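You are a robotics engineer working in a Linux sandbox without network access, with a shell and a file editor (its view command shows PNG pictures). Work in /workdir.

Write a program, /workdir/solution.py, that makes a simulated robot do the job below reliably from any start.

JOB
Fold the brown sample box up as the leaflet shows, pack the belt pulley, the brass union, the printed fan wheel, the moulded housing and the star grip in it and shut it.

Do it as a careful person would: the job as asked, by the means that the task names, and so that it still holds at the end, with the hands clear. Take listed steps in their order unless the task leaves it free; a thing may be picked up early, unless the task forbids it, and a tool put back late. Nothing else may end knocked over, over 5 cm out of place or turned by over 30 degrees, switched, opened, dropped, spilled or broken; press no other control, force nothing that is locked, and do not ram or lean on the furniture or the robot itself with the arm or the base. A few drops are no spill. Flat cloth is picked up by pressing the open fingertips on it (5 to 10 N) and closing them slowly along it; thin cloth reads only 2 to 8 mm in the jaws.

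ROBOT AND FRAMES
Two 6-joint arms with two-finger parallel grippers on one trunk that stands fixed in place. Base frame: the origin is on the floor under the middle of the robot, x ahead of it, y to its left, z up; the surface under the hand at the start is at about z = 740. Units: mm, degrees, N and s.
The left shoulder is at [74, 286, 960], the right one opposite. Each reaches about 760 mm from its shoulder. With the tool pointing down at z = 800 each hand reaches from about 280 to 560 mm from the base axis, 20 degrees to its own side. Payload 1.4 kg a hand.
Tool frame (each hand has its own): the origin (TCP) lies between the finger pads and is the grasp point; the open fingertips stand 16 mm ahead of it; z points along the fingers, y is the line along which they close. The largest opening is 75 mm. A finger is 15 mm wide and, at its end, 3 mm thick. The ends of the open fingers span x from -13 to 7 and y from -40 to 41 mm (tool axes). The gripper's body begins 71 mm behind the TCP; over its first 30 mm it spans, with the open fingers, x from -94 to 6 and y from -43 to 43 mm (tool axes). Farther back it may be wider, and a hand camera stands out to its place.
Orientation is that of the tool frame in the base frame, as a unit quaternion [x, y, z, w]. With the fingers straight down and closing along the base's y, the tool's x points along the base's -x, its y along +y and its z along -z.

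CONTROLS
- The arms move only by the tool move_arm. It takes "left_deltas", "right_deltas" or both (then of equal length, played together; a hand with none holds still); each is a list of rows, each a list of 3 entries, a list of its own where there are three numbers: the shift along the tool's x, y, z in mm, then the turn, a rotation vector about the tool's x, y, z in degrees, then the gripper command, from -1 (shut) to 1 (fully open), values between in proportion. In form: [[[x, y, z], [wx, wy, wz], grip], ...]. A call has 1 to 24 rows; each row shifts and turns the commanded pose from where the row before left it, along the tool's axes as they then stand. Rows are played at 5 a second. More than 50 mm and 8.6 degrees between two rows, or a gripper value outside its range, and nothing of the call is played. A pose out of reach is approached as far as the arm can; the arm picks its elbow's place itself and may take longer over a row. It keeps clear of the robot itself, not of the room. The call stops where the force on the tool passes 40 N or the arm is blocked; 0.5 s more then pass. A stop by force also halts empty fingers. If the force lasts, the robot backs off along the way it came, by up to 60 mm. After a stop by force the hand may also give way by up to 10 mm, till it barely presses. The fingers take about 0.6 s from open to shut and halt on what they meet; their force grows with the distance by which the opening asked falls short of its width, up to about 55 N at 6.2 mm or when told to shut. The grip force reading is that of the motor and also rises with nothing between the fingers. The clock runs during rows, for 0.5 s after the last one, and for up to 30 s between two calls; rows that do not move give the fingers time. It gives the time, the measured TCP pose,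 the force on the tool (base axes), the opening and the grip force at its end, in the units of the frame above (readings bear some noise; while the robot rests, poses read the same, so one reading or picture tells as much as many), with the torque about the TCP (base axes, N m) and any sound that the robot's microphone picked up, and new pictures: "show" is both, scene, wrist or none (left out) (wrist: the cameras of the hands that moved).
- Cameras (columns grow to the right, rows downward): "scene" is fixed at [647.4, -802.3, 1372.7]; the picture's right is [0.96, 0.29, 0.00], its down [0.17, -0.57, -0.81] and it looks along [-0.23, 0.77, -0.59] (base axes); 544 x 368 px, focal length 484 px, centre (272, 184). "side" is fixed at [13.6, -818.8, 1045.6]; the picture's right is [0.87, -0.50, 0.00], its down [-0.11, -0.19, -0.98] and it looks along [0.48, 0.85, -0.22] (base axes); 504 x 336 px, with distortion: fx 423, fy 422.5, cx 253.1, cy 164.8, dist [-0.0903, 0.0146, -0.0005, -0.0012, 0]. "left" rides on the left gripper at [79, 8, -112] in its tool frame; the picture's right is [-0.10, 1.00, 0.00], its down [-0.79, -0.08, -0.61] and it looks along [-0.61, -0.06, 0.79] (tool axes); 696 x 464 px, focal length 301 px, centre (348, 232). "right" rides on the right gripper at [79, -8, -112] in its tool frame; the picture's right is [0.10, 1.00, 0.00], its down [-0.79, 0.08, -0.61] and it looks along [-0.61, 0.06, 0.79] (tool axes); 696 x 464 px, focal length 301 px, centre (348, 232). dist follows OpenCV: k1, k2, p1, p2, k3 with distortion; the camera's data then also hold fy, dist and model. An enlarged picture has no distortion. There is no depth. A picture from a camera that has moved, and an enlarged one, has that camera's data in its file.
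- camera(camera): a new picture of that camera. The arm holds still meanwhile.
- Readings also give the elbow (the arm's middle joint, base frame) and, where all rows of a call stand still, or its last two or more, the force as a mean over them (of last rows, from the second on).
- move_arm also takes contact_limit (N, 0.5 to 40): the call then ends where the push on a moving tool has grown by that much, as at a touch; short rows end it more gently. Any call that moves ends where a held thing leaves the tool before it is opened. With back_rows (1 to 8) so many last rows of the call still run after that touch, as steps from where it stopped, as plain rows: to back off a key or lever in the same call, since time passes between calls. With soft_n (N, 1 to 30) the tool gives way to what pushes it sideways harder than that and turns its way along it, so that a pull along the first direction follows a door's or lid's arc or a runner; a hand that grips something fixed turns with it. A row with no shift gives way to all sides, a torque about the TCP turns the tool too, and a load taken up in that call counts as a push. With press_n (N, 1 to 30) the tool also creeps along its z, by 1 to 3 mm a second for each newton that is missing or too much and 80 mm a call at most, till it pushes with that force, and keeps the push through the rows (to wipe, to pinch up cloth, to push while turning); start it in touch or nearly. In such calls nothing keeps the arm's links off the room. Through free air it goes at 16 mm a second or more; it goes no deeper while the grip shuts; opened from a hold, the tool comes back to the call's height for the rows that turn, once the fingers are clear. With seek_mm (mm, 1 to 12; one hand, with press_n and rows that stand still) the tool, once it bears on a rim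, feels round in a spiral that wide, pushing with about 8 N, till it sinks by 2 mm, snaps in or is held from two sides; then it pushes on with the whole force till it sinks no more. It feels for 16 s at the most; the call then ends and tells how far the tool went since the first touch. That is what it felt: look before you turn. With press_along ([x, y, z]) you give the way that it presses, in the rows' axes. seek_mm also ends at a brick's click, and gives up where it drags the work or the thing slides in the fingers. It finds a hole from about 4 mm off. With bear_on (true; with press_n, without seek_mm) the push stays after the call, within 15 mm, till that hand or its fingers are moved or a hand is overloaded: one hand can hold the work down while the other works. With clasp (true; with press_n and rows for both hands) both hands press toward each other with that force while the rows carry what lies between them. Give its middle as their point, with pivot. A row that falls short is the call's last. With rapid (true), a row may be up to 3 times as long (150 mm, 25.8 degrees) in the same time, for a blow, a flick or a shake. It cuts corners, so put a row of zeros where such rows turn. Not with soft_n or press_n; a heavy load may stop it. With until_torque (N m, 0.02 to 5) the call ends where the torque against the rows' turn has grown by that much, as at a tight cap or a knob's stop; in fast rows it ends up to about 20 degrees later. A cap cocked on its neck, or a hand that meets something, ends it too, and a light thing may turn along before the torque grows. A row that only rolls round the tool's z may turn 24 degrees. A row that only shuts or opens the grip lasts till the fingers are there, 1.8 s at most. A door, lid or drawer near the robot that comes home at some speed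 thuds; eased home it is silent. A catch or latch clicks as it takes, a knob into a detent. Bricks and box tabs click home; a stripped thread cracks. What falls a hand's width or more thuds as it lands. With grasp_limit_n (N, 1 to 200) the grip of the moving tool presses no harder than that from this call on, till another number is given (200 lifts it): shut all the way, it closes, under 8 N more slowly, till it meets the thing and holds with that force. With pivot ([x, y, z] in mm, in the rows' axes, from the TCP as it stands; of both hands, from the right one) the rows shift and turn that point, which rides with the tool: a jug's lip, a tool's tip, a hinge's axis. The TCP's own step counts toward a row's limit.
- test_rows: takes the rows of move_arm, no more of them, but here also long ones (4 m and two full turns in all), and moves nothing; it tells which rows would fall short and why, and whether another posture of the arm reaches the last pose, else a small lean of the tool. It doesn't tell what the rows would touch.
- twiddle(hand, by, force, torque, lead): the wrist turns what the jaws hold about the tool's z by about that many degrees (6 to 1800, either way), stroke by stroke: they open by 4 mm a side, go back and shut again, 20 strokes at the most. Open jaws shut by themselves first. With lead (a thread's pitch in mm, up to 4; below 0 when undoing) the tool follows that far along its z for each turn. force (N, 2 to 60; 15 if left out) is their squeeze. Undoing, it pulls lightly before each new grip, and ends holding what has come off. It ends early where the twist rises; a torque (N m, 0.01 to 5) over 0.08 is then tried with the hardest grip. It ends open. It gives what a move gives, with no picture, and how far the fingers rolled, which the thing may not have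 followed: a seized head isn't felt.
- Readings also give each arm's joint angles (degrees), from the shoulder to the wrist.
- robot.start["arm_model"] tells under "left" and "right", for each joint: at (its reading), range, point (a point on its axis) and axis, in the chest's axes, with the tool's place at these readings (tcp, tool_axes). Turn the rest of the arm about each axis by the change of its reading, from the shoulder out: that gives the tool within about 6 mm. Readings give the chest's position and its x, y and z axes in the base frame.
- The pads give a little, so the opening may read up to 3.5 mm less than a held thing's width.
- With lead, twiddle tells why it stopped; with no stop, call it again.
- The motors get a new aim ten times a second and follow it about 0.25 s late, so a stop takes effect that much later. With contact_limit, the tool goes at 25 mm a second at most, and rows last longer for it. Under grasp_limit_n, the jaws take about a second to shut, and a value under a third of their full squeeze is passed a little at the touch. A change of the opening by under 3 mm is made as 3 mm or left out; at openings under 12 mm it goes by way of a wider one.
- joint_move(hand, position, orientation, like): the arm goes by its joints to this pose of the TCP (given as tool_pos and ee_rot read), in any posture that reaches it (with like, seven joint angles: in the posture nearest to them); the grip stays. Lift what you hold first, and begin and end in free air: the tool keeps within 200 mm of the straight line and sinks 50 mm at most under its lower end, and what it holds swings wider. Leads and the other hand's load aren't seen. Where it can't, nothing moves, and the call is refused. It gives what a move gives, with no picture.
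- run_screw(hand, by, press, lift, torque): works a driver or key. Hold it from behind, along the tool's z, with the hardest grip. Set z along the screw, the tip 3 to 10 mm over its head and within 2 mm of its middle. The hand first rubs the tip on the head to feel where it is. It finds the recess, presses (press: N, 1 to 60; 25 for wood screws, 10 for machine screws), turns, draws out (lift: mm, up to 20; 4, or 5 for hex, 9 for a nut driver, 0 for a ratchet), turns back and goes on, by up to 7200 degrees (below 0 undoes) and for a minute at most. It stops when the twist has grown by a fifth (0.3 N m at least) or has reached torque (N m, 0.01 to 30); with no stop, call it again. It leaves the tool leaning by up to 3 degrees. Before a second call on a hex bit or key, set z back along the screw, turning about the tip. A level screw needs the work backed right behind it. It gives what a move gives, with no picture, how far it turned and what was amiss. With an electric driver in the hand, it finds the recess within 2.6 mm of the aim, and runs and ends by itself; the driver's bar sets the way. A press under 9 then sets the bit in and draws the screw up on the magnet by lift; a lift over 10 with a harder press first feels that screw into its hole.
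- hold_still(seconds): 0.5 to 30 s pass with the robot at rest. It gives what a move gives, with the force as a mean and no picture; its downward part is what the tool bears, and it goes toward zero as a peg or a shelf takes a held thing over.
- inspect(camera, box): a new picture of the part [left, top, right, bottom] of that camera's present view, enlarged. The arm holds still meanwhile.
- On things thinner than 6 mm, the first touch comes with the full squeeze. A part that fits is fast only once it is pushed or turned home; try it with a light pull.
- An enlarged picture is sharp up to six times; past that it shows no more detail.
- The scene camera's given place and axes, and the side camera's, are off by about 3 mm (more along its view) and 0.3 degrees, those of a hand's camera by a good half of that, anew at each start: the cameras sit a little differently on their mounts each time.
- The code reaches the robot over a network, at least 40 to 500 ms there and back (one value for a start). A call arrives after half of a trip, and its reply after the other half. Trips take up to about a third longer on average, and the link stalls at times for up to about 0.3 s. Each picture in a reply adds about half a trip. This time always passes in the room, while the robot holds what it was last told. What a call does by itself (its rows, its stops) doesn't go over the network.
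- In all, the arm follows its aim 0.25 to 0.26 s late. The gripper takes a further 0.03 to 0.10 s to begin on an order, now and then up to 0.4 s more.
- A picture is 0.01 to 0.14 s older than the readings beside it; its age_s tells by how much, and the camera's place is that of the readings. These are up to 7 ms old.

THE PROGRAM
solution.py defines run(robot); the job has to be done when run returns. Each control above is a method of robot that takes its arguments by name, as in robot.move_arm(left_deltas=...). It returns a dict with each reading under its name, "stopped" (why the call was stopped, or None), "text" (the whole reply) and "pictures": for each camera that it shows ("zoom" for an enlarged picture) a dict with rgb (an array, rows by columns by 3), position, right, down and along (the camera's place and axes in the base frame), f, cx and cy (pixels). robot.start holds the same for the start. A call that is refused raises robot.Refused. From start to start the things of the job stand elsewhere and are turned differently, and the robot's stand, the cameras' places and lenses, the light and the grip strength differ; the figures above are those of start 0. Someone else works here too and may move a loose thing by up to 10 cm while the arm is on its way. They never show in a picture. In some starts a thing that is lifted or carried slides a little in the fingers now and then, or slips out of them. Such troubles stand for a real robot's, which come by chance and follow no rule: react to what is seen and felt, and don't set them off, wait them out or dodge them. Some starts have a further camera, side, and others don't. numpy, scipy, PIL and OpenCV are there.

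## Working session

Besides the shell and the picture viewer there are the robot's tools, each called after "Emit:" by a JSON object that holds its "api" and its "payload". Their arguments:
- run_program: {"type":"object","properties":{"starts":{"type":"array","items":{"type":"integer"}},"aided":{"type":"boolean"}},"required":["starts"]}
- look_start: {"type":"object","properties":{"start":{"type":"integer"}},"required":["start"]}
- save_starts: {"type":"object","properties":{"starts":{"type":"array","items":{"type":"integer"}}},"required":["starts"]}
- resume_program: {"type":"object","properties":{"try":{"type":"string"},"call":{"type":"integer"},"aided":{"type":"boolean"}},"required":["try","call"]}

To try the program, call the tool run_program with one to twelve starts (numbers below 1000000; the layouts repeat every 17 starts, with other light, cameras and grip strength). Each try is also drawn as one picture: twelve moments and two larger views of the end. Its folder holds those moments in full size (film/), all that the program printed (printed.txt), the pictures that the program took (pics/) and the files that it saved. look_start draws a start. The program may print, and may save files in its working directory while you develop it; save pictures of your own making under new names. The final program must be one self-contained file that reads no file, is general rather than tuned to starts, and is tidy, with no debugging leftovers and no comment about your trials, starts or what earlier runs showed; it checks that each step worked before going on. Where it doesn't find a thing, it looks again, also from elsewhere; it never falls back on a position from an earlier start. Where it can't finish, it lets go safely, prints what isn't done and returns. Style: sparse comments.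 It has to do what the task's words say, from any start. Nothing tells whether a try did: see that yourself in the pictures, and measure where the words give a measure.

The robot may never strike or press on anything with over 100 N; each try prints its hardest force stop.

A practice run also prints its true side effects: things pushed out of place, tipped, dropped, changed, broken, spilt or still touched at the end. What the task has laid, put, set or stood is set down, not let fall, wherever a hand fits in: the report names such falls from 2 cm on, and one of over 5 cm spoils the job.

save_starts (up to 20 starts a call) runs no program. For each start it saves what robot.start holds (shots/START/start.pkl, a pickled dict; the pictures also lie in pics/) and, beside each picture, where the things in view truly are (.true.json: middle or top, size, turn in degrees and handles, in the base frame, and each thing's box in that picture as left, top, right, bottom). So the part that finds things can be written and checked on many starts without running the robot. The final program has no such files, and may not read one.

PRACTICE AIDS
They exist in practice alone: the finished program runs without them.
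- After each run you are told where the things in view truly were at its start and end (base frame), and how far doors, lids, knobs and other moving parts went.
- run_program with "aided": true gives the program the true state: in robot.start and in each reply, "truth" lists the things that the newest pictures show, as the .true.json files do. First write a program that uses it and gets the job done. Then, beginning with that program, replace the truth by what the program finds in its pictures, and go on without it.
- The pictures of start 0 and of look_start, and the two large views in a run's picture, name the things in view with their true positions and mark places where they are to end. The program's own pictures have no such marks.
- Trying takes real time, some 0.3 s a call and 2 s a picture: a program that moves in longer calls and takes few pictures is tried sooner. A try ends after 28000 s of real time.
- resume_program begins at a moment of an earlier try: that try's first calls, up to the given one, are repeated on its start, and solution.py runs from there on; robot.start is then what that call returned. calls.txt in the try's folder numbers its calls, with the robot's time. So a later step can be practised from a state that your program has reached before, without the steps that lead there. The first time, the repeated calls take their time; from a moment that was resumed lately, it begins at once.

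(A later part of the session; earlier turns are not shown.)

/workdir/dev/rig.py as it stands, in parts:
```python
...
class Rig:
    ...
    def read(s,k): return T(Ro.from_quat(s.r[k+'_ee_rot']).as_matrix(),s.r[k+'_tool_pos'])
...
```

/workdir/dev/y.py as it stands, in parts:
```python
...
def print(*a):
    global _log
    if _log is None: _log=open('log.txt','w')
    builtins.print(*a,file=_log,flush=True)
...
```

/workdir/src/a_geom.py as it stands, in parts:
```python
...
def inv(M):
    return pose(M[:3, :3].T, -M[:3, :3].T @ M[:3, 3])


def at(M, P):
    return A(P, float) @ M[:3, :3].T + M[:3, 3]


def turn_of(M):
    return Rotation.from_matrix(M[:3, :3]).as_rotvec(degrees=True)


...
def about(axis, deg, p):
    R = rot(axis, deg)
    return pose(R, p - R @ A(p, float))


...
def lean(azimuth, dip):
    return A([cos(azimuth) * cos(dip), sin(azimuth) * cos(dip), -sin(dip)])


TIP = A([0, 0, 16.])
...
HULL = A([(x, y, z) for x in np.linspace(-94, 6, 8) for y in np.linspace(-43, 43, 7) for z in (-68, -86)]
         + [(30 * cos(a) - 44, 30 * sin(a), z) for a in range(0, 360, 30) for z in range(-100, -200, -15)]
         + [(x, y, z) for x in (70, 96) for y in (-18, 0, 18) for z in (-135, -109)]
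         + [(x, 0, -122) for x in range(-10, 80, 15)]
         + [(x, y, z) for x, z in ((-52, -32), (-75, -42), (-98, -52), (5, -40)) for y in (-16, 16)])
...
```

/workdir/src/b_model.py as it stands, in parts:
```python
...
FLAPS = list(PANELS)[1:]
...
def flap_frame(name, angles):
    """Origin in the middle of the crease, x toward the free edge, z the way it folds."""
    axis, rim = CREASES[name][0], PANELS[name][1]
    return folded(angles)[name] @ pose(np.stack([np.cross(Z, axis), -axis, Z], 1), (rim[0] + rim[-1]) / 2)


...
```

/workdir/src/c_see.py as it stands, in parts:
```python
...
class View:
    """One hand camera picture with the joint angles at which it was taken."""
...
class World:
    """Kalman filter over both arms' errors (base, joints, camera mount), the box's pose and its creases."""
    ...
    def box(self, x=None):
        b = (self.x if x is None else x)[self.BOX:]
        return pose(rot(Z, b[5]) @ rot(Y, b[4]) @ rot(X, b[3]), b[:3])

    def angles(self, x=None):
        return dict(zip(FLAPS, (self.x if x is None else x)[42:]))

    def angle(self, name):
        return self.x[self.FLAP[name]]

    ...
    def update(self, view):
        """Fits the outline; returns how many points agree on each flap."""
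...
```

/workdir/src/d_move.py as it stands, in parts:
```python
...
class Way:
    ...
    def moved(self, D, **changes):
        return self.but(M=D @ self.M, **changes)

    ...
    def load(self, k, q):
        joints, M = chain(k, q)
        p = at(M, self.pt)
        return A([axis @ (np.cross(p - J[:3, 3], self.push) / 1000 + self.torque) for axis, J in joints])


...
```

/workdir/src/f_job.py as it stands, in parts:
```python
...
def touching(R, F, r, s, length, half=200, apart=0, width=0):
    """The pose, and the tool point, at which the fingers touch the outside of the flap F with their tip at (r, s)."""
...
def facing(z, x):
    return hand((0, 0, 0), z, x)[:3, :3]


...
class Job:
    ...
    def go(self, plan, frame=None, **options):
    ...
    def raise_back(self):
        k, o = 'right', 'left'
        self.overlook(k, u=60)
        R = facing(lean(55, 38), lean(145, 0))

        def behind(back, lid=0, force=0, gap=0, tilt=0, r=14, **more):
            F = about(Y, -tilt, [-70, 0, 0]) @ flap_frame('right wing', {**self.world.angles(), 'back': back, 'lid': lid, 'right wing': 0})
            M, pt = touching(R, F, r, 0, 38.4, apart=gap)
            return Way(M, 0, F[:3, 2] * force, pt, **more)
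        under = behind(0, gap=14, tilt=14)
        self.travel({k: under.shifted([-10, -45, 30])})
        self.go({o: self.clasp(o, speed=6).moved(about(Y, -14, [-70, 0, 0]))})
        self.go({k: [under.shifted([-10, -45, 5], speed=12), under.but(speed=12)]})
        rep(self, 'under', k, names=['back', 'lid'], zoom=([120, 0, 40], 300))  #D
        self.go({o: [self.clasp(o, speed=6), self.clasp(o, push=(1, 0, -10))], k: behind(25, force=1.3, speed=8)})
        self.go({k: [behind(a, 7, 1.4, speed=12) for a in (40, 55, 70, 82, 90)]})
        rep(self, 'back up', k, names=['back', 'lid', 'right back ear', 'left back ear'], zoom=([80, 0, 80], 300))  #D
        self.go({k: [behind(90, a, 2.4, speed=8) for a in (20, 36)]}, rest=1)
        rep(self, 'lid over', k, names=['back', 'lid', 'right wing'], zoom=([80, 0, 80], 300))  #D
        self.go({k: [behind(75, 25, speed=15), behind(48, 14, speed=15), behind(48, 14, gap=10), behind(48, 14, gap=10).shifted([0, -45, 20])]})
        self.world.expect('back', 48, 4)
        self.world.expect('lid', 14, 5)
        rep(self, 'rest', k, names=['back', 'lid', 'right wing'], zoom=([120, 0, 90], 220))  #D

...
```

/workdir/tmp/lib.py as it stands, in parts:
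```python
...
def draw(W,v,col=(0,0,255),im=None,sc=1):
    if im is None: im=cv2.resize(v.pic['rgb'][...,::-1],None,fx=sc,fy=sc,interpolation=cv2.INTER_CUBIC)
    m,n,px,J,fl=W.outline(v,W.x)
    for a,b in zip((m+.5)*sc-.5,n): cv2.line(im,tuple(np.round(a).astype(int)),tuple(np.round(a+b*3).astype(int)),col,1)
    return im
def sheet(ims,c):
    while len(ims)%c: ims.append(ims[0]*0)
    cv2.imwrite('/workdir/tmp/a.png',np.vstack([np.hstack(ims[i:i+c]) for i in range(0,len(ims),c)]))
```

```bash
cd /workdir && cat src/c_see.py dev/y.py dev/b dev/fake.py dev/lg dev/sheet.py; ls
```

```text
# ---------------------------------------------------------------- seeing

def project(pic, P):
    return P[..., :2] / np.maximum(P[..., 2:], 5) * pic['f'] + [pic['cx'] - .5, pic['cy'] - .5]


def sample(image, m):
    m = m.astype(np.float32)
    return cv2.remap(image, m[..., 0], m[..., 1], cv2.INTER_LINEAR, borderValue=np.nan)


def fingertip(pic, guess):
    """The pixel where a finger's outline has narrowed to 8 px."""
    u, v = np.round(guess).astype(int)
    patch = pic['rgb'][v - 16:v + 16, u - 20:u + 21].mean(2)
    lo, hi = np.percentile(patch, [4, 70])
    dark = cv2.resize(patch, None, fx=4, fy=4) < (lo + hi) / 2
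    width = dark.sum(1) / 4
    i = np.argmax(width >= 8)
    if hi < 2 * lo + 20 or width[:8].any() or not 0 < i < 110:
        return None
    rows = np.arange(i - 4, i + 5)
    column = np.nonzero(dark[rows])[1].mean()
    row = np.polyval(np.polyfit(width[rows], rows, 1), 8)
    return A([u - 20, v - 16]) + (A([column, row]) - 1.5) / 4


class View:
    """One hand camera picture with the joint angles at which it was taken."""

    def __init__(self, k, pic, tool, q):
        self.k, self.pic, self.q = k, pic, q
        self.mount = inv(tool) @ hand(pic['position'], pic['along'], pic['right'], (0, 0, 0))
        self.rgb = cv2.GaussianBlur(pic['rgb'].astype(np.float32), (0, 0), .6)
        self.light = self.rgb.mean(2)
        self.red = self.rgb[..., 0] - self.rgb[..., 1]
        self.tint = self.red / (self.light + 10)

    def silhouette(self, C, F, scale=1):
        h, w = self.light.shape
        mask = np.zeros((h // scale, w // scale), np.uint8)
        for name, (_, rim) in PANELS.items():
            P = at(C @ F[name], rim)
            if P[:, 2].max() > 20:
                m = (project(self.pic, P) + .5) / scale - .5
                cv2.fillPoly(mask, [np.round(np.clip(m, -2e4, 2e4) * 8).astype(np.int32)], 1, shift=3)
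        return mask


class World:
    """Kalman filter over both arms' errors (base, joints, camera mount), the box's pose and its creases."""
    ARM = {'left': 0, 'right': 18}
    BOX = 36
    FLAP = {name: 42 + i for i, name in enumerate(FLAPS)}

    def __init__(self, table):
        arm = [8, 5, 1.5, .2, .4, .01, .8, .5, .6, 2.5, 2.5, 2.5, 1.2, 1.2, 3, .15, .15, .15]
        self.x = np.zeros(42 + len(FLAPS))
        for k, i in self.ARM.items():
            self.x[i:i + 9] = [-2, 0, -.4, .17 * SIGN[k], -.95, 0, 0, .5, -.25]
        self.x[self.BOX + 2] = table
        self.P = np.diag(A(arm * 2 + [30, 30, .3, .01, .01, 10] + [.05] * len(FLAPS)) ** 2)
        self.last = {}

    def base(self, k, x):
        origin = pose(None, (60, 300 * SIGN[k], 960))
        return origin @ twist(x[self.ARM[k]:]) @ inv(origin)

    def tool(self, k, q, x=None):
        x = self.x if x is None else x
        i = self.ARM[k]
        return self.base(k, x) @ fk(k, q + x[i + 6:i + 12])

    def joints(self, k, M):
        i = self.ARM[k]
        q = ik(k, inv(self.base(k, self.x)) @ M)[0] - self.x[i + 6:i + 12]
        return q - sag(k, q)

    def camera(self, view, x=None):
        x = self.x if x is None else x
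        return self.tool(view.k, view.q, x) @ view.mount @ twist(x[self.ARM[view.k] + 12:])

    def box(self, x=None):
        b = (self.x if x is None else x)[self.BOX:]
        return pose(rot(Z, b[5]) @ rot(Y, b[4]) @ rot(X, b[3]), b[:3])

    def angles(self, x=None):
        return dict(zip(FLAPS, (self.x if x is None else x)[42:]))

    def angle(self, name):
        return self.x[self.FLAP[name]]

    def reset(self, i, value, spread):
        self.x[i] = value
        self.P[i], self.P[:, i] = 0, 0
        self.P[i, i] = spread ** 2

    def expect(self, name, value, spread):
        self.reset(self.FLAP[name], value, spread)

    def place(self, B):
        self.x[self.BOX:self.BOX + 2] = B[:2, 3]
        self.x[self.BOX + 5] = np.degrees(np.arctan2(B[1, 0], B[0, 0]))

    def loosen(self, mm, deg):
        for j, spread in ((0, mm), (1, mm), (5, deg)):
            self.P[self.BOX + j, self.BOX + j] += spread ** 2

    def fit_mount(self, view):
        s, i = SIGN[view.k], self.ARM[view.k] + 12
        for mark in ([5, -38.9 * s, 14], [5.05, 39.4 * s, 14]):
            def pixel(d):
                return project(view.pic, at(inv(view.mount @ twist(d)), mark))
            d = self.x[i:i + 6]
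            seen = fingertip(view.pic, pixel(d))
            if seen is not None:
                H = np.zeros((2, len(self.x)))
                H[:, i:i + 6] = A([pixel(d + e * .01) - pixel(d) for e in np.eye(6)]).T / .01
                S, miss = H @ self.P @ H.T + np.eye(2) * .3, seen - pixel(d)
                if miss @ np.linalg.solve(S, miss) < 14:
                    K = self.P @ H.T @ np.linalg.inv(S)
                    self.x, self.P = self.x + K @ miss, self.P - K @ H @ self.P

    def outline(self, view, x):
        """Points on the box's outline: pixels, outward normals, and how they move with x and with camera play."""
        def seen_from(y):
            return inv(self.camera(view, y)) @ self.box(y)
        C, F = seen_from(x), folded(self.angles(x))
        M = A([C @ F[n] for n in FLAPS])[RIM_FLAP]
        R = M[:, :3, :3]
        P, along, out = (np.einsum('nij,nj->ni', R, v) for v in (RIM, RIM_ALONG, RIM_OUT))
        P += M[:, :3, 3]
        across = np.cross(P, along)
        across /= np.linalg.norm(across, axis=1)[:, None]
        across *= np.sign((across * out).sum(1))[:, None]
        rise = abs((across * R[:, :, 2]).sum(1))
        P += across * (HALF_CARD * np.where(RIM_CREASE, 1, rise * np.where((P * out).sum(1) < 0, .2, 1)))[:, None]
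        m = project(view.pic, P)
        normal = across[:, :2] / np.linalg.norm(across[:, :2], axis=1)[:, None]
        mask = view.silhouette(C, F).astype(np.float32)
        px = view.pic['f'] / np.maximum(P[:, 2], 5)
        beyond = sample(mask, m[:, None] + normal[:, None] * (A([2, 4])[None] + .6 * px[:, None])[..., None])
        keep = (P[:, 2] > 25) & (beyond.sum(1) == 0)
        P, m, normal, px, flap = P[keep], m[keep], normal[keep], px[keep], RIM_FLAP[keep]
        grad = np.c_[normal, -(normal * P[:, :2]).sum(1) / P[:, 2]] * px[:, None]
        play = np.c_[grad, np.radians(np.cross(P, grad))]
        J = np.zeros((len(P), len(x)))
        for j in [*range(self.ARM[view.k], self.ARM[view.k] + 18), *range(self.BOX, self.BOX + 6)]:
            D = seen_from(x + np.eye(len(x))[j] * .01) @ inv(C)
            J[:, j] = play @ np.r_[D[:3, 3], turn_of(D)] / .01
        for i, name in enumerate(FLAPS):
            rows = flap == i
            while name != 'floor':
                axis, point = (C @ F[name])[:3, :3] @ CREASES[name][0], at(C @ F[name], CREASES[name][1])
                J[rows, self.FLAP[name]] = play[rows] @ np.r_[np.radians(np.cross(point, axis)), axis]
                name = PANELS[name][0]
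        return m, normal, px, np.c_[J, play], flap

    @staticmethod
    def edges(view, m, normal, reach):
        """How far along each normal the picture turns from card to table."""
        ts = np.arange(-reach.max() - 3, reach.max() + 3.1, .5)
        S = m[:, None] + normal[:, None] * ts[None, :, None]
        tint, red = sample(view.tint, S), sample(view.red, S)
        fall = np.nan_to_num(red[:, 4:-8] - red[:, 8:-4])
        far = abs(ts[6:-6]) / reach[:, None]
        score = np.where((tint[:, :-12] > .05) & (tint[:, 12:] < -.1) & (far <= 1), fall * (1 - .3 * far), 0)
        k = score.argmax(1)
        window = red[np.arange(len(k))[:, None], k[:, None] + np.arange(13)]
        share = np.clip((window - window[:, -1:]) / (window[:, :1] - window[:, -1:] + 1e-6), 0, 1)
        return np.nan_to_num(ts[k] + .5 * (share.sum(1) - .5)), score.max(1) > 4

    def update(self, view):
        """Fits the outline; returns how many points agree on each flap."""
        i, n = self.ARM[view.k] + 6, len(self.x)
        moved = np.minimum(abs(view.q - self.last.get(view.k, view.q)), 60)
        self.P[range(i, i + 6), range(i, i + 6)] += A([.03, .03, .03, .08, .08, .08]) ** 2 * moved / 30
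        self.last[view.k] = view.q
        prior = np.zeros((n + 6, n + 6))
        prior[:n, :n], prior[n:, n:] = self.P, np.diag(A([.3, .3, .3, .05, .05, .05]) ** 2)
        know, d, P, good = np.linalg.inv(prior), np.zeros(n + 6), prior, A([], int)
        for shrink in (1, .6, .35, .2, .1, .05, 0, 0):
            m, normal, px, J, flap = self.outline(view, self.x + d[:n])
            if len(m) < 10:
                break
            shift = J[:, n:] @ d[n:]
            reach = np.clip(3 * np.sqrt((J @ (shrink ** 2 * prior + (shrink < 1) * P) * J).sum(1)), 3, 45)
            off, found = self.edges(view, m + normal * shift[:, None], normal, reach)
            noise, step = .4 + (.45 * px) ** 2, np.zeros(n + 6)
            for soft in (reach / 2, reach / 4, reach / 6):
                miss = off - J @ step
                w = found / noise / (1 + (miss / np.maximum(soft, .5 + .15 * px)) ** 2) ** 2
                P = np.linalg.inv(know + J.T @ (J * w[:, None]))
                step = P @ (J.T @ (w * off) - know @ d)
            d += step
            good = flap[found & (abs(off - J @ step) < .8 + .4 * px)]
        if len(good) >= 12:
            self.x, self.P = self.x + d[:n], (P + P.T)[:n, :n] / 2
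        return dict(zip(FLAPS, np.bincount(good, minlength=len(FLAPS))))


import pickle,builtins,base64,zlib,traceback
np.set_printoptions(precision=1,suppress=True,linewidth=220)
_log=None;VIEWS=[];I=lambda v:' '.join(f'{x:.0f}' for x in v);DRY=False;FEED=True;ZOOM=True
def print(*a):
    global _log
    if _log is None: _log=open('log.txt','w')
    builtins.print(*a,file=_log,flush=True)
class Spy:
    def __init__(s,robot,n=0): s.r=robot;s.start=robot.start;s.Refused=robot.Refused;s.n=n;s.ang={};s.B=None;s.tilt=(0,0);s.things={};s.take(robot.start)
    def take(s,r):
        s.t=r.get('clock',0)
        for t in r.get('truth') or []:
            if 'now' in t: s.ang[t['name'][17:].replace('lid wing','wing').replace('wall top','top').replace(' wall','').replace('lid flap','tuck')]=(t['now'],s.n)
            elif t['name']=='brown sample box': s.B=pose(rot(Z,t['yaw']+90),[*t['centre'][:2],740]);s.tilt=(t['tilt'],t['centre'][2])
            s.things[t['name']]=t
        if 'would meet' in r.get('text','') and not r.get('stopped'): r['stopped']='short'+r['text'].split('would meet')[1][:60]
        if r.get('stopped'): print('STOP',s.n,r['stopped'][:150])
        for l in r.get('text','').split('\n'):
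            if 'truth' in l[:8]: continue
            if ('short' in l or 'clear of' in l) and not r.get('stopped'): print('SHORT',s.n,l[:200])
            if l.startswith('heard'): print('SOUND',s.n,l[:120])
    def __getattr__(s,name):
        def f(**k):
            r=getattr(s.r,name)(**k);s.n+=1;s.take(r);return r
        return f
    def a(s,*names): return [(s.ang[n][0] if s.ang[n][1]==s.n else f'({s.ang[n][0]})') if n in s.ang else '?' for n in names]
def audit(j,plan):
    for k,v in plan.items():
        w=min(v,key=lambda w:room(k,w.M))
        if room(k,w.M)<1: print('LIMIT',j.robot.n,k,I(ik(k,w.M)[0]),round(ik(k,w.M)[1]))
    n=max(map(len,plan.values()));worst={}
    F=folded(j.world.angles());B=j.world.box();rim=at(B,np.einsum('nij,nj->ni',A([F[f] for f in FLAPS])[RIM_FLAP],np.c_[RIM,np.ones(len(RIM))])[:,:3])
    def low(k,v): worst[k]=min(worst.get(k,99),v)
    for i in range(n):
        M={k:plan[k][min(i,len(plan[k])-1)].M if k in plan else LAST.get(k,j.hands.where(k)) for k in SIGN}
        low('hands',gap(M['left'],M['right']))
        for k in plan:
            P=at(M[k],HULL);ax=at(M[k],[[-44,0,z] for z in range(-115,-240,-15)])
            low('beam '+k,np.hypot(np.maximum(P[:,0]-140,0),np.maximum(abs(P[:,2]-868)-22,0)).min()-28)
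            low('table '+k,P[:,2].min()-745);low('box '+k,cdist(P[:-8],rim).min())
    LAST.update({k:v[-1].M for k,v in plan.items()})
    for k,v in worst.items():
        if v<(15 if k=='hands' else 18 if 'table' in k else 8): print('CLASH',j.robot.n,k,round(v))
LAST={}
def spy_look(j,v):
    s=j.robot;w=j.world
    VIEWS.append(dict(n=s.n,k=v.k,pic=v.pic,tool=j.hands.reading(v.k),q=v.q,x=w.x.copy(),P=w.P.copy(),ang=dict(s.ang),B=s.B,tilt=s.tilt,width=j.hands.reply[v.k+'_width']))
    if FEED:
        for n,(a,i) in s.ang.items():
            if i>=s.n-1 and abs(a-w.angle(n))>1.5: w.expect(n,a,2)
    return at(inv(w.box())@j.hands.where(v.k),TIP)
def spy_looked(j,v,b,g):
    d=at(inv(j.world.box())@j.hands.where(v.k),TIP)-b
    if j.robot.n>6 and (abs(d).max()>6 or sum(g.values())<30): print('  look',j.robot.n,v.k,sum(g.values()),d)
def zoom(j,P,size,cam='side'):
    pics=j.pics;cam=cam if cam in pics else 'scene';c=pics[cam];C=hand(c['position'],c['along'],c['right'],(0,0,0));Pc=at(inv(C)@j.world.box(),P);m=project(c,Pc);h=size/2*c['f']/Pc[2];H,W=c['size']
    j.robot.inspect(camera=cam,box=[int(x) for x in (max(0,m[0]-h*W/H),max(0,m[1]-h),min(W,m[0]+h*W/H),min(H,m[1]+h))])
def rep(j,tag,k=None,pt=TIP,names=(),**kw):
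    if 'zoom' in kw and ZOOM: zoom(j,*kw['zoom'])
    s=j.robot;B=j.world.box();D=inv(B)@s.B if s.B is not None else np.eye(4)
    print(s.n,tag,*(['|',I(at(inv(B)@j.hands.where(k),pt)),'| F',I(B[:3,:3].T@j.hands.bearing(k)),'w',round(j.hands.reply[k+'_width'])] if k else []),'| dB',I([*D[:2,3],turn_of(D)[2],s.tilt[0]]),'|',*s.a(*names))
def snapshot(j):
    return dict(n=j.robot.n,spy={k:getattr(j.robot,k) for k in('ang','B','things')},world=vars(j.world),hands={k:v for k,v in vars(j.hands).items() if k not in('robot','world','reply')},job={k:v for k,v in vars(j).items() if k not in('robot','world','hands')})
RESUME=None;UNTIL=None
def run(robot):
    st=pickle.loads(zlib.decompress(base64.b64decode(RESUME[1]))) if RESUME else None
    spy=Spy(robot,st['n'] if st else 0)
    if st:
        spy.ang={**st['spy']['ang'],**spy.ang};spy.things={**st['spy']['things'],**spy.things};spy.B=st['spy']['B'] if spy.B is None else spy.B
    j=Job(spy)
    if st: vars(j.world).update(st['world']);vars(j.hands).update(st['hands']);vars(j).update(st['job'])
    else: j.pics={n:{**{k:v for k,v in c.items() if k!='rgb'},'size':c['rgb'].shape[:2]} for n,c in robot.start['pictures'].items()}
    steps=j.steps();names=[n for n,_ in steps];marks={}
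    try:
        for i,(n,f) in enumerate(steps):
            if st and i<names.index(RESUME[0]): continue
            marks[n]=pickle.dumps(snapshot(j));print('#',n,spy.n,round(spy.t));f()
            if n==UNTIL: break
    except Exception: print(traceback.format_exc()[-700:])
    marks['end']=pickle.dumps(snapshot(j));pickle.dump(marks,open('marks.pkl','wb'));pickle.dump(VIEWS,open('views.pkl','wb'))
#!/usr/bin/env python3
"""dev/b [until=STEP] [from=RUN:MARK[:STEP]] [NAME=value ...]  builds a dev solution.py"""
import sys,glob,pickle,zlib,base64,ast
s=''.join(open(f).read() for f in sorted(glob.glob('/workdir/src/[a-y]*.py')))+open('/workdir/dev/y.py').read()
for a in sys.argv[1:]:
    k,v=a.split('=',1)
    if k=='until': s+=f'UNTIL={v!r}\n'
    elif k=='from':
        r,m,*st=v.split(':');d=sorted(glob.glob(f'/workdir/runs/{r}*'))[-1];b=pickle.load(open(d+'/marks.pkl','rb'))[m]
        s+=f'RESUME=({(st or [m])[0]!r},{base64.b64encode(zlib.compress(b)).decode()!r})\n';print('resume',d.split('/')[-1],'call',pickle.loads(b)['n'])
    elif k=='add': s+=open(v).read()
    else: s+=f'{k}={v}\n'
ast.parse(s);open('/workdir/solution.py','w').write(s)
"""dry run of solution.py against a trivial robot: catches typos and joint limits. args: layouts"""
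import sys,pickle,json,glob,numpy as np,os
from scipy.spatial.transform import Rotation as Ro
os.makedirs('/workdir/tmp/dry',exist_ok=True);src=open('/workdir/solution.py').read();os.chdir('/workdir/tmp/dry')
for n in map(int,sys.argv[1:]):
    st=pickle.load(open(f'/workdir/shots/{n}/start.pkl','rb'));tr=[t for f in glob.glob(f'/workdir/shots/{n}/pics/*.true.json') for t in json.load(open(f))['things']]
    G={};exec(src,G);G['FEED']=False;G['DRY']=True
    class R:
        Refused=RuntimeError
        def __init__(s): s.start=dict(st,truth=tr);s.r=dict(st);s.t=0
        def move_arm(s,**k):
            r=dict(s.r,stopped=None,text='')
            for h in('left','right'):
                M=G['pose'](Ro.from_quat(r[h+'_ee_rot']).as_matrix(),r[h+'_tool_pos'])
                for d,w,g in k.get(h+'_deltas',[]): M=M@G['twist'](np.r_[d,w]);r[h+'_width']=(g+1)*37.5
                r[h+'_tool_pos']=M[:3,3];r[h+'_ee_rot']=Ro.from_matrix(M[:3,:3]).as_quat()
            s.t+=.7+.2*max(len(k.get(h+'_deltas',[])) for h in('left','right'));r['clock']=s.t;s.r=r;return r
        def __getattr__(s,n): return lambda **k:s.r
    G['World'].update=lambda s,v:{f:50 for f in G['FLAPS']};G['World'].fit_mount=lambda s,v:None
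    G['Hands'].joints=lambda s,k:s.aim[k]+G['sag'](k,s.aim[k])
    r=R();G['run'](r);print('layout',n,'sim time',round(r.t));step='';tb=False;seen=set()
    for l in open('log.txt'):
        if l[0]=='#': step=l[2:].rsplit(' ',2)[0]
        tb=tb or 'Traceback' in l or 'File "' in l
        if tb or (step not in os.environ.get('SKIP','').split(',') and ('LIMIT' in l or 'CLASH' in l) and (step,l[:5],l.split()[2]) not in seen): print('  ',step,l.rstrip()[:160]);seen.add((step,l[:5],(l.split()+['']*3)[2]))
#!/bin/bash
cd /workdir; date; d=$(ls -d runs/* | tail -${1:-1}); for x in $d; do echo == $x; cat $x/log.txt $x/printed.txt; done
import sys,glob,cv2,numpy as np,os
run=sorted(glob.glob('/workdir/runs/'+(sys.argv[1] if sys.argv[1]!='.' else '')+'*'))[-1];pat=sys.argv[2];sel=sys.argv[3] if len(sys.argv)>3 else ':';cols=int(sys.argv[4]) if len(sys.argv)>4 else 4
f=sorted(glob.glob(run+'/film/*.png')) if pat=='film' else sorted([x for p in pat.split(',') for x in glob.glob(run+'/pics/*'+p+'*.png')],key=lambda x:int(os.path.basename(x).split('_')[0]))
if sel.startswith('n'): 
    a,b=[int(x) for x in sel[1:].split('-')];f=[x for x in f if a<=int(os.path.basename(x).split('_')[0])<=b]
else: f=eval('f['+sel+']') if ':' in sel else [f[int(i)] for i in sel.split(',')]
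w=min(696,1600//cols);h=w*2//3;ims=[]
for x in f:
    im=cv2.resize(cv2.imread(x),(w,h),interpolation=cv2.INTER_AREA);cv2.putText(im,os.path.basename(x)[:-4],(3,15),0,.5,(0,0,255),1);ims.append(im)
while len(ims)%cols: ims.append(ims[0]*0)
cv2.imwrite('/workdir/tmp/a.png',np.vstack([np.hstack(ims[i:i+cols]) for i in range(0,len(ims),cols)]));print(run,len(f))
dev
pics
runs
shots
solution.py
src
start0
tmp
```

```bash
cd /workdir && cat tmp/lib.py; cat runs/035*/log.txt | tail -30; cat > tmp/q1.py <<'E'
import numpy as np,glob
exec(''.join(open(f).read() for f in sorted(glob.glob('src/[a-e]*.py'))))
ang={n:0 for n in FLAPS}
for dip in (38,44,50):
  for tilt in (14,18):
    R = facing(lean(55, dip), lean(145, 0))
    def behind(back, lid=0, force=0, gap=0, tilt=0, r=14):
        F = about(Y, -tilt, [-70, 0, 0]) @ flap_frame('right wing', {**ang, 'back': back, 'lid': lid, 'right wing': 0})
        return touching(R, F, r, 0, 38.4, apart=gap)
    for a in (dict(back=0,gap=14,tilt=tilt),dict(back=25),dict(back=40,lid=7)):
        M,pt=behind(**a);print(dip,a,at(M,TIP).round(),pt,at(M,HULL)[:,2].min().round())
E
sed -i 's/\[a-e\]/[a-y]/' tmp/q1.py; python3 tmp/q1.py
```

```text
import pickle,time,glob,json,sys
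exec(''.join(open(f).read() for f in sorted(glob.glob('/workdir/src/[abc]*.py'))))
np.set_printoptions(precision=1,suppress=True,linewidth=200)
def draw(W,v,col=(0,0,255),im=None,sc=1):
    if im is None: im=cv2.resize(v.pic['rgb'][...,::-1],None,fx=sc,fy=sc,interpolation=cv2.INTER_CUBIC)
    m,n,px,J,fl=W.outline(v,W.x)
    for a,b in zip((m+.5)*sc-.5,n): cv2.line(im,tuple(np.round(a).astype(int)),tuple(np.round(a+b*3).astype(int)),col,1)
    return im
def sheet(ims,c):
    while len(ims)%c: ims.append(ims[0]*0)
    cv2.imwrite('/workdir/tmp/a.png',np.vstack([np.hstack(ims[i:i+c]) for i in range(0,len(ims),c)]))
# tabs 102 274
SOUND 105 heard: click, click
105 seat | -66 5 50 | F -0 2 -19 w 0 | dB 10 2 -3 0 | 89.5 85.0 94.1
# back ears 106 290
114 ear flat | 33 89 23 | F -2 1 1 w 10 | dB 6 -2 -2 0 | 170.8
115 ear rest | 79 75 67 | F 7 -4 1 w 44 | dB 6 -1 -2 0 | 91.6
122 ear flat | 35 -85 22 | F -1 -1 1 w 9 | dB 4 1 -0 0 | 171.0
123 ear rest | 83 -76 68 | F -5 -4 2 w 44 | dB 4 1 -0 0 | 91.0
# back 123 338
CLASH 126 table right 7
STOP 127 stopped in row 7 (right hand): the force on the tool passed its limit at 40 N (the readings are from after the stop); the commanded pose is now the me
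Traceback (most recent call last):
  File "solution.py", line 1042, in run
    marks[n]=pickle.dumps(snapshot(j));print('#',n,spy.n,round(spy.t));f()
                                                                       ~^^
  File "solution.py", line 897, in raise_back
    self.go({k: [under.shifted([-10, -45, 5], speed=12), under.but(speed=12)]})
    ~~~~~~~^^^^^^^^^^^^^^^^^^^^^^^^^^^^^^^^^^^^^^^^^^^^^^^^^^^^^^^^^^^^^^^^^^^^
  File "solution.py", line 585, in go
    raise Failed('the arm was stopped')
<run_path>.Failed: the arm was stopped

38 {'back': 0, 'gap': 14, 'tilt': 14} [ 188. -100.   -3.] [  5.   16.8 -39. ] 14.0
38 {'back': 25} [ 192. -100.   -1.] [  5.   16.8 -39. ] 16.0
38 {'back': 40, 'lid': 7} [ 185. -100.   44.] [  5.   16.8 -39. ] 61.0
38 {'back': 0, 'gap': 14, 'tilt': 18} [ 187. -100.   14.] [  5.   16.8 -39. ] 31.0
38 {'back': 25} [ 192. -100.   -1.] [  5.   16.8 -39. ] 16.0
38 {'back': 40, 'lid': 7} [ 185. -100.   44.] [  5.   16.8 -39. ] 61.0
44 {'back': 0, 'gap': 14, 'tilt': 14} [ 191. -100.  -17.] [  5.   21.6 -51. ] 5.0
44 {'back': 25} [ 197. -100.  -13.] [  5.   21.6 -51. ] 9.0
44 {'back': 40, 'lid': 7} [ 192. -100.   37.] [  5.   21.6 -51. ] 59.0
44 {'back': 0, 'gap': 14, 'tilt': 18} [ 192. -100.    1.] [  5.   21.6 -51. ] 23.0
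44 {'back': 25} [ 197. -100.  -13.] [  5.   21.6 -51. ] 9.0
44 {'back': 40, 'lid': 7} [ 192. -100.   37.] [  5.   21.6 -51. ] 59.0
50 {'back': 0, 'gap': 14, 'tilt': 14} [ 193. -100.  -23.] [  5.  22. -55.] 4.0
50 {'back': 25} [ 199. -100.  -17.] [  5.  22. -55.] 9.0
50 {'back': 40, 'lid': 7} [ 194. -100.   35.] [  5.  22. -55.] 61.0
50 {'back': 0, 'gap': 14, 'tilt': 18} [ 194. -100.   -4.] [  5.  22. -55.] 22.0
50 {'back': 25} [ 199. -100.  -17.] [  5.  22. -55.] 9.0
50 {'back': 40, 'lid': 7} [ 194. -100.   35.] [  5.  22. -55.] 61.0
```

```bash
cd /workdir && python3 - <<'E'
import re
s=open('src/f_job.py').read()
s=s.replace("tilt=0, r=14, **more):","tilt=0, r=22, **more):")
s=s.replace("under = behind(0, gap=14, tilt=14)","under = behind(0, gap=15, tilt=20)")
s=s.replace("moved(about(Y, -14, [-70, 0, 0]))","moved(about(Y, -20, [-70, 0, 0]))")
s=s.replace("k: behind(25, force=1.3, speed=8)})\n        self.go({k: [behind(a, 7, 1.4, speed=12) for a in (40, 55, 70, 82, 90)]})","k: behind(38, force=1.3, speed=8)})\n        self.go({k: [behind(a, 7, 1.4, speed=12) for a in (55, 70, 82, 90)]})")
open('src/f_job.py','w').write(s)
E
dev/b && SKIP="calibrate,straighten,right side,left ears,right ears,tip front" python3 dev/fake.py 13 5 14; dev/b from=035_start13:back until="right wing"
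```

```text
layout 13 sim time 435
   back CLASH 130 beam left 4
layout 5 sim time 437
   back CLASH 130 beam left 4
layout 14 sim time 443
   back CLASH 131 beam left 4
resume 035_start13 call 123
```

Emit:
{"api": "resume_program", "payload": {"try": "035_start13", "call": 123, "aided": true}}

```text
start 13: the program ran to its end; ended at 393 s after 29 calls; force stops 0; side effects: return box front is still touched; return box inner is still touched; picture: runs/036_start13/film.png
truly, at the start (base frame, mm): brown sample box middle [404.0, -59.0, 741.0], turned -89.0 degrees; belt pulley middle [320.0, 217.0, 748.0], turned -58.0 degrees; brown sample box inside top [406.0, -59.0, 743.0], turned -89.0 degrees; brass union middle [452.0, 261.0, 749.0], turned -21.0 degrees; printed fan wheel middle [285.0, -249.0, 749.0], turned -98.0 degrees; moulded housing middle [430.0, -262.0, 748.0], turned 105.0 degrees; star grip middle [356.0, -331.0, 749.0], turned -88.0 degrees; brown sample box right front ear middle [313.0, -175.0, 741.0], turned to -0.0 degrees (shut 90.0, open 0.0); brown sample box right side middle [407.0, -173.0, 741.0], turned to 0.0 degrees (shut 90.0, open 0.0); brown sample box left front ear middle [307.0, 53.0, 741.0], turned to -0.0 degrees (shut 90.0, open 0.0); brown sample box front wall middle [312.0, -61.0, 741.0], turned to -0.0 degrees (shut 90.0, open 0.0); brown sample box wall top middle [286.0, -62.0, 741.0], turned to -0.0 degrees (shut 90.0, open 0.0); brown sample box inner wall middle [261.0, -62.0, 741.0], turned to 0.0 degrees (shut 90.0, open 0.0); brown sample box right back ear middle [498.0, -170.0, 741.0], turned to 0.0 degrees (shut 90.0, open 0.0); brown sample box left side middle [401.0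, 55.0, 741.0], turned to 0.0 degrees (shut 90.0, open 0.0); brown sample box back wall middle [496.0, -56.0, 741.0], turned to -0.0 degrees (shut 90.0, open 0.0)
truly, at the end (base frame, mm): brown sample box middle [344.0, 1.0, 741.0], turned -90.0 degrees; belt pulley middle [320.0, 217.0, 748.0], turned -58.0 degrees; brown sample box inside top [346.0, 1.0, 743.0], turned -90.0 degrees; brass union middle [452.0, 261.0, 749.0], turned -21.0 degrees; printed fan wheel middle [285.0, -249.0, 749.0], turned -98.0 degrees; moulded housing middle [430.0, -262.0, 748.0], turned 105.0 degrees; star grip middle [356.0, -331.0, 749.0], turned -88.0 degrees; brown sample box left front ear middle [278.0, 63.0, 764.0], turned to 89.7 degrees (shut 90.0, open 0.0); brown sample box wall top middle [279.0, 1.0, 787.0], turned to 84.8 degrees (shut 90.0, open 0.0); brown sample box right lid wing middle [489.0, -97.0, 826.0], turned to 46.9 degrees (shut 90.0, open 0.0); brown sample box inner wall middle [282.0, 1.0, 765.0], turned to 95.8 degrees (shut 90.0, open 0.0); brown sample box front wall middle [275.0, 1.0, 764.0], turned to 90.2 degrees (shut 90.0, open 0.0); brown sample box left side middle [344.0, 92.0, 764.0], turned to 90.9 degrees (shut 90.0, open 0.0); brown sample box right front ear middle [279.0, -62.0, 764.0], turned to 89.7 degrees (shut 90.0, open 0.0); brown sample box left back ear middle [409.0, 67.0, 764.0], turned to 91.5 degrees (shut 90.0, open 0.0); brown sample box right back ear middle [410.0, -65.0, 764.0], turned to 90.9 degrees (shut 90.0, open 0.0)
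truly, parts that move: brown sample box right front ear turns from 90 (shut) to 0 (open) degrees: -0 at the start, -0 to 90 on the way, 89.7 at the end; brown sample box right side turns from 90 (shut) to 0 (open) degrees: 0 at the start, 0 to 90.2 on the way, 90.1 at the end; brown sample box left front ear turns from 90 (shut) to 0 (open) degrees: -0 at the start, -0 to 90 on the way, 89.7 at the end; brown sample box front wall turns from 90 (shut) to 0 (open) degrees: -0 at the start, -0 to 90.5 on the way, 90.2 at the end; brown sample box wall top turns from 90 (shut) to 0 (open) degrees: -0 at the start, -0 to 85.3 on the way, 84.8 at the end; brown sample box inner wall turns from 90 (shut) to 0 (open) degrees: 0 at the start, 0 to 103.1 on the way, 95.8 at the end; brown sample box right back ear turns from 90 (shut) to 0 (open) degrees: 0 at the start, 0 to 171 on the way, 90.9 at the end; brown sample box left side turns from 90 (shut) to 0 (open) degrees: 0 at the start, 0 to 91.1 on the way, 90.9 at the end
```

```bash
cd /workdir && dev/lg; python3 dev/sheet.py . zoom -12: 4
```

```text
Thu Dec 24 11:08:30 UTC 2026
== runs/036_start13
# back 123 338
CLASH 125 beam left 6
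128 under | 183 -108 39 | F 4 1 -2 w 0 | dB 0 3 -1 19 | (-0.0) 0.0
131 back up | 80 -118 101 | F -5 2 3 w 0 | dB 7 2 -1 2 | (-0.0) (8.5) 91.0 (91.5)
133 lid over | 50 -119 98 | F -4 4 0 w 0 | dB 5 -0 -2 3 | (-0.0) (8.5) 13.6
135 rest | 167 -152 93 | F 1 -1 1 w 0 | dB 7 3 -1 1 | 41.6 (8.5) 1.3
# right wing 135 0
139 pinched | 151 -106 92 | F -3 2 0 w 2 | dB 7 3 -1 0 | 29.1 (41.6) 3.0
141 turned | 146 -71 99 | F 9 8 0 w 2 | dB 7 3 -1 0 | 117.8 (41.6) 4.4
143 rest | 122 -112 126 | F -4 -2 0 w 30 | dB 7 3 -1 0 | 60.9 (41.6) 1.6
146 hem a | 151 -77 84 | F -8 5 1 w 33 | dB 8 4 0 0 | 60.9 (41.6) 1.6
148 hem b | 156 -65 86 | F -11 8 2 w 18 | dB 10 9 3 0 | 41.0 (41.6) 2.4
150 hem c | 154 -59 84 | F 3 1 -1 w 12 | dB 10 9 3 0 | 29.2 (41.6) 0.7
152 hem rest | 139 -128 88 | F 5 -1 -1 w 32 | dB 8 7 1 0 | 46.9 (41.6) (0.7)
/workdir/runs/036_start13 11
```

View /workdir/tmp/a.png

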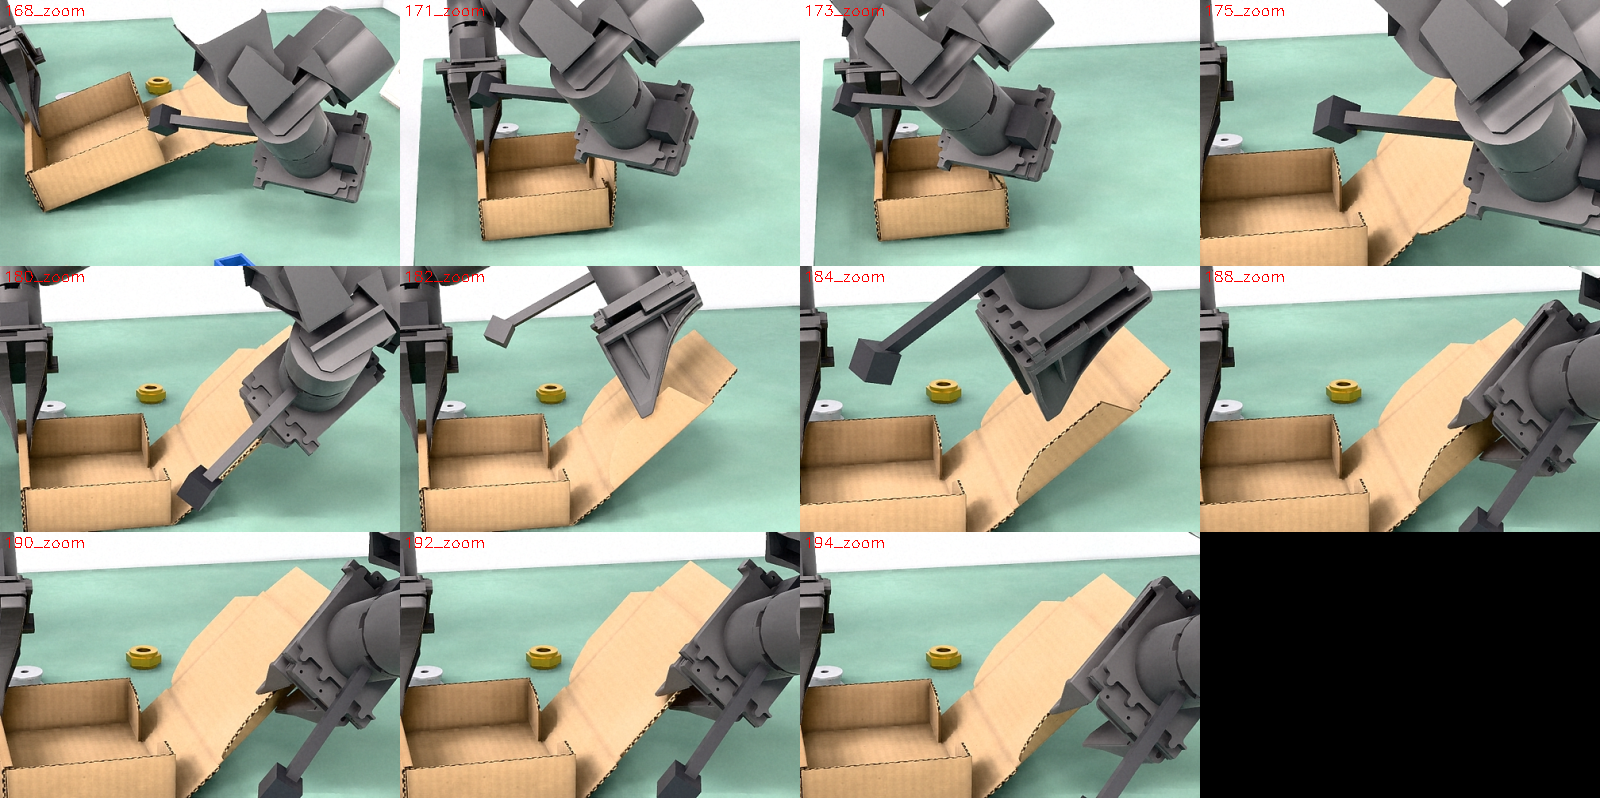

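```bash
cd /workdir && cat > tmp/v1.py <<'E'
exec(open('/workdir/tmp/lib.py').read())
run=sorted(glob.glob('/workdir/runs/'+sys.argv[1]+'*'))[-1];V=pickle.load(open(run+'/views.pkl','rb'));ims=[]
for d in eval('V['+(sys.argv[2] if len(sys.argv)>2 else ':')+']'):
    W=World(740);W.x,W.P=d['x'].copy(),d['P'].copy();v=View(d['k'],d['pic'],d['tool'],d['q'])
    im=draw(W,v,(255,0,0));a0=W.angles();g=W.update(v);draw(W,v,(0,0,255),im);ims.append(im)
    D=inv(W.box())@d['B'];print(d['n'],d['k'],'dB',D[:2,3],turn_of(D)[2].round(1))
    print('   ',' '.join(f"{n}:{a0[n]:.0f}>{W.angle(n):.0f}/{d['ang'].get(n,[-1])[0]:.0f}#{g[n]}" for n in FLAPS if g[n]))
sheet(ims,2)
E
python3 tmp/v1.py 036
```

```text
124 right dB [ 4.5 -0.2] -0.5
    top:85>85/85#12 back:0>0/-0#9 tuck:0>0/-1#44 left side:87>89/91#29 left back ear:91>91/92#11 left wing:2>2/1#12 right wing:0>0/1#19
136 right dB [7.3 2.4] -0.5
    back:48>42/42#9 left side:89>89/91#24 left wing:2>1/1#14 right wing:0>0/1#9
```

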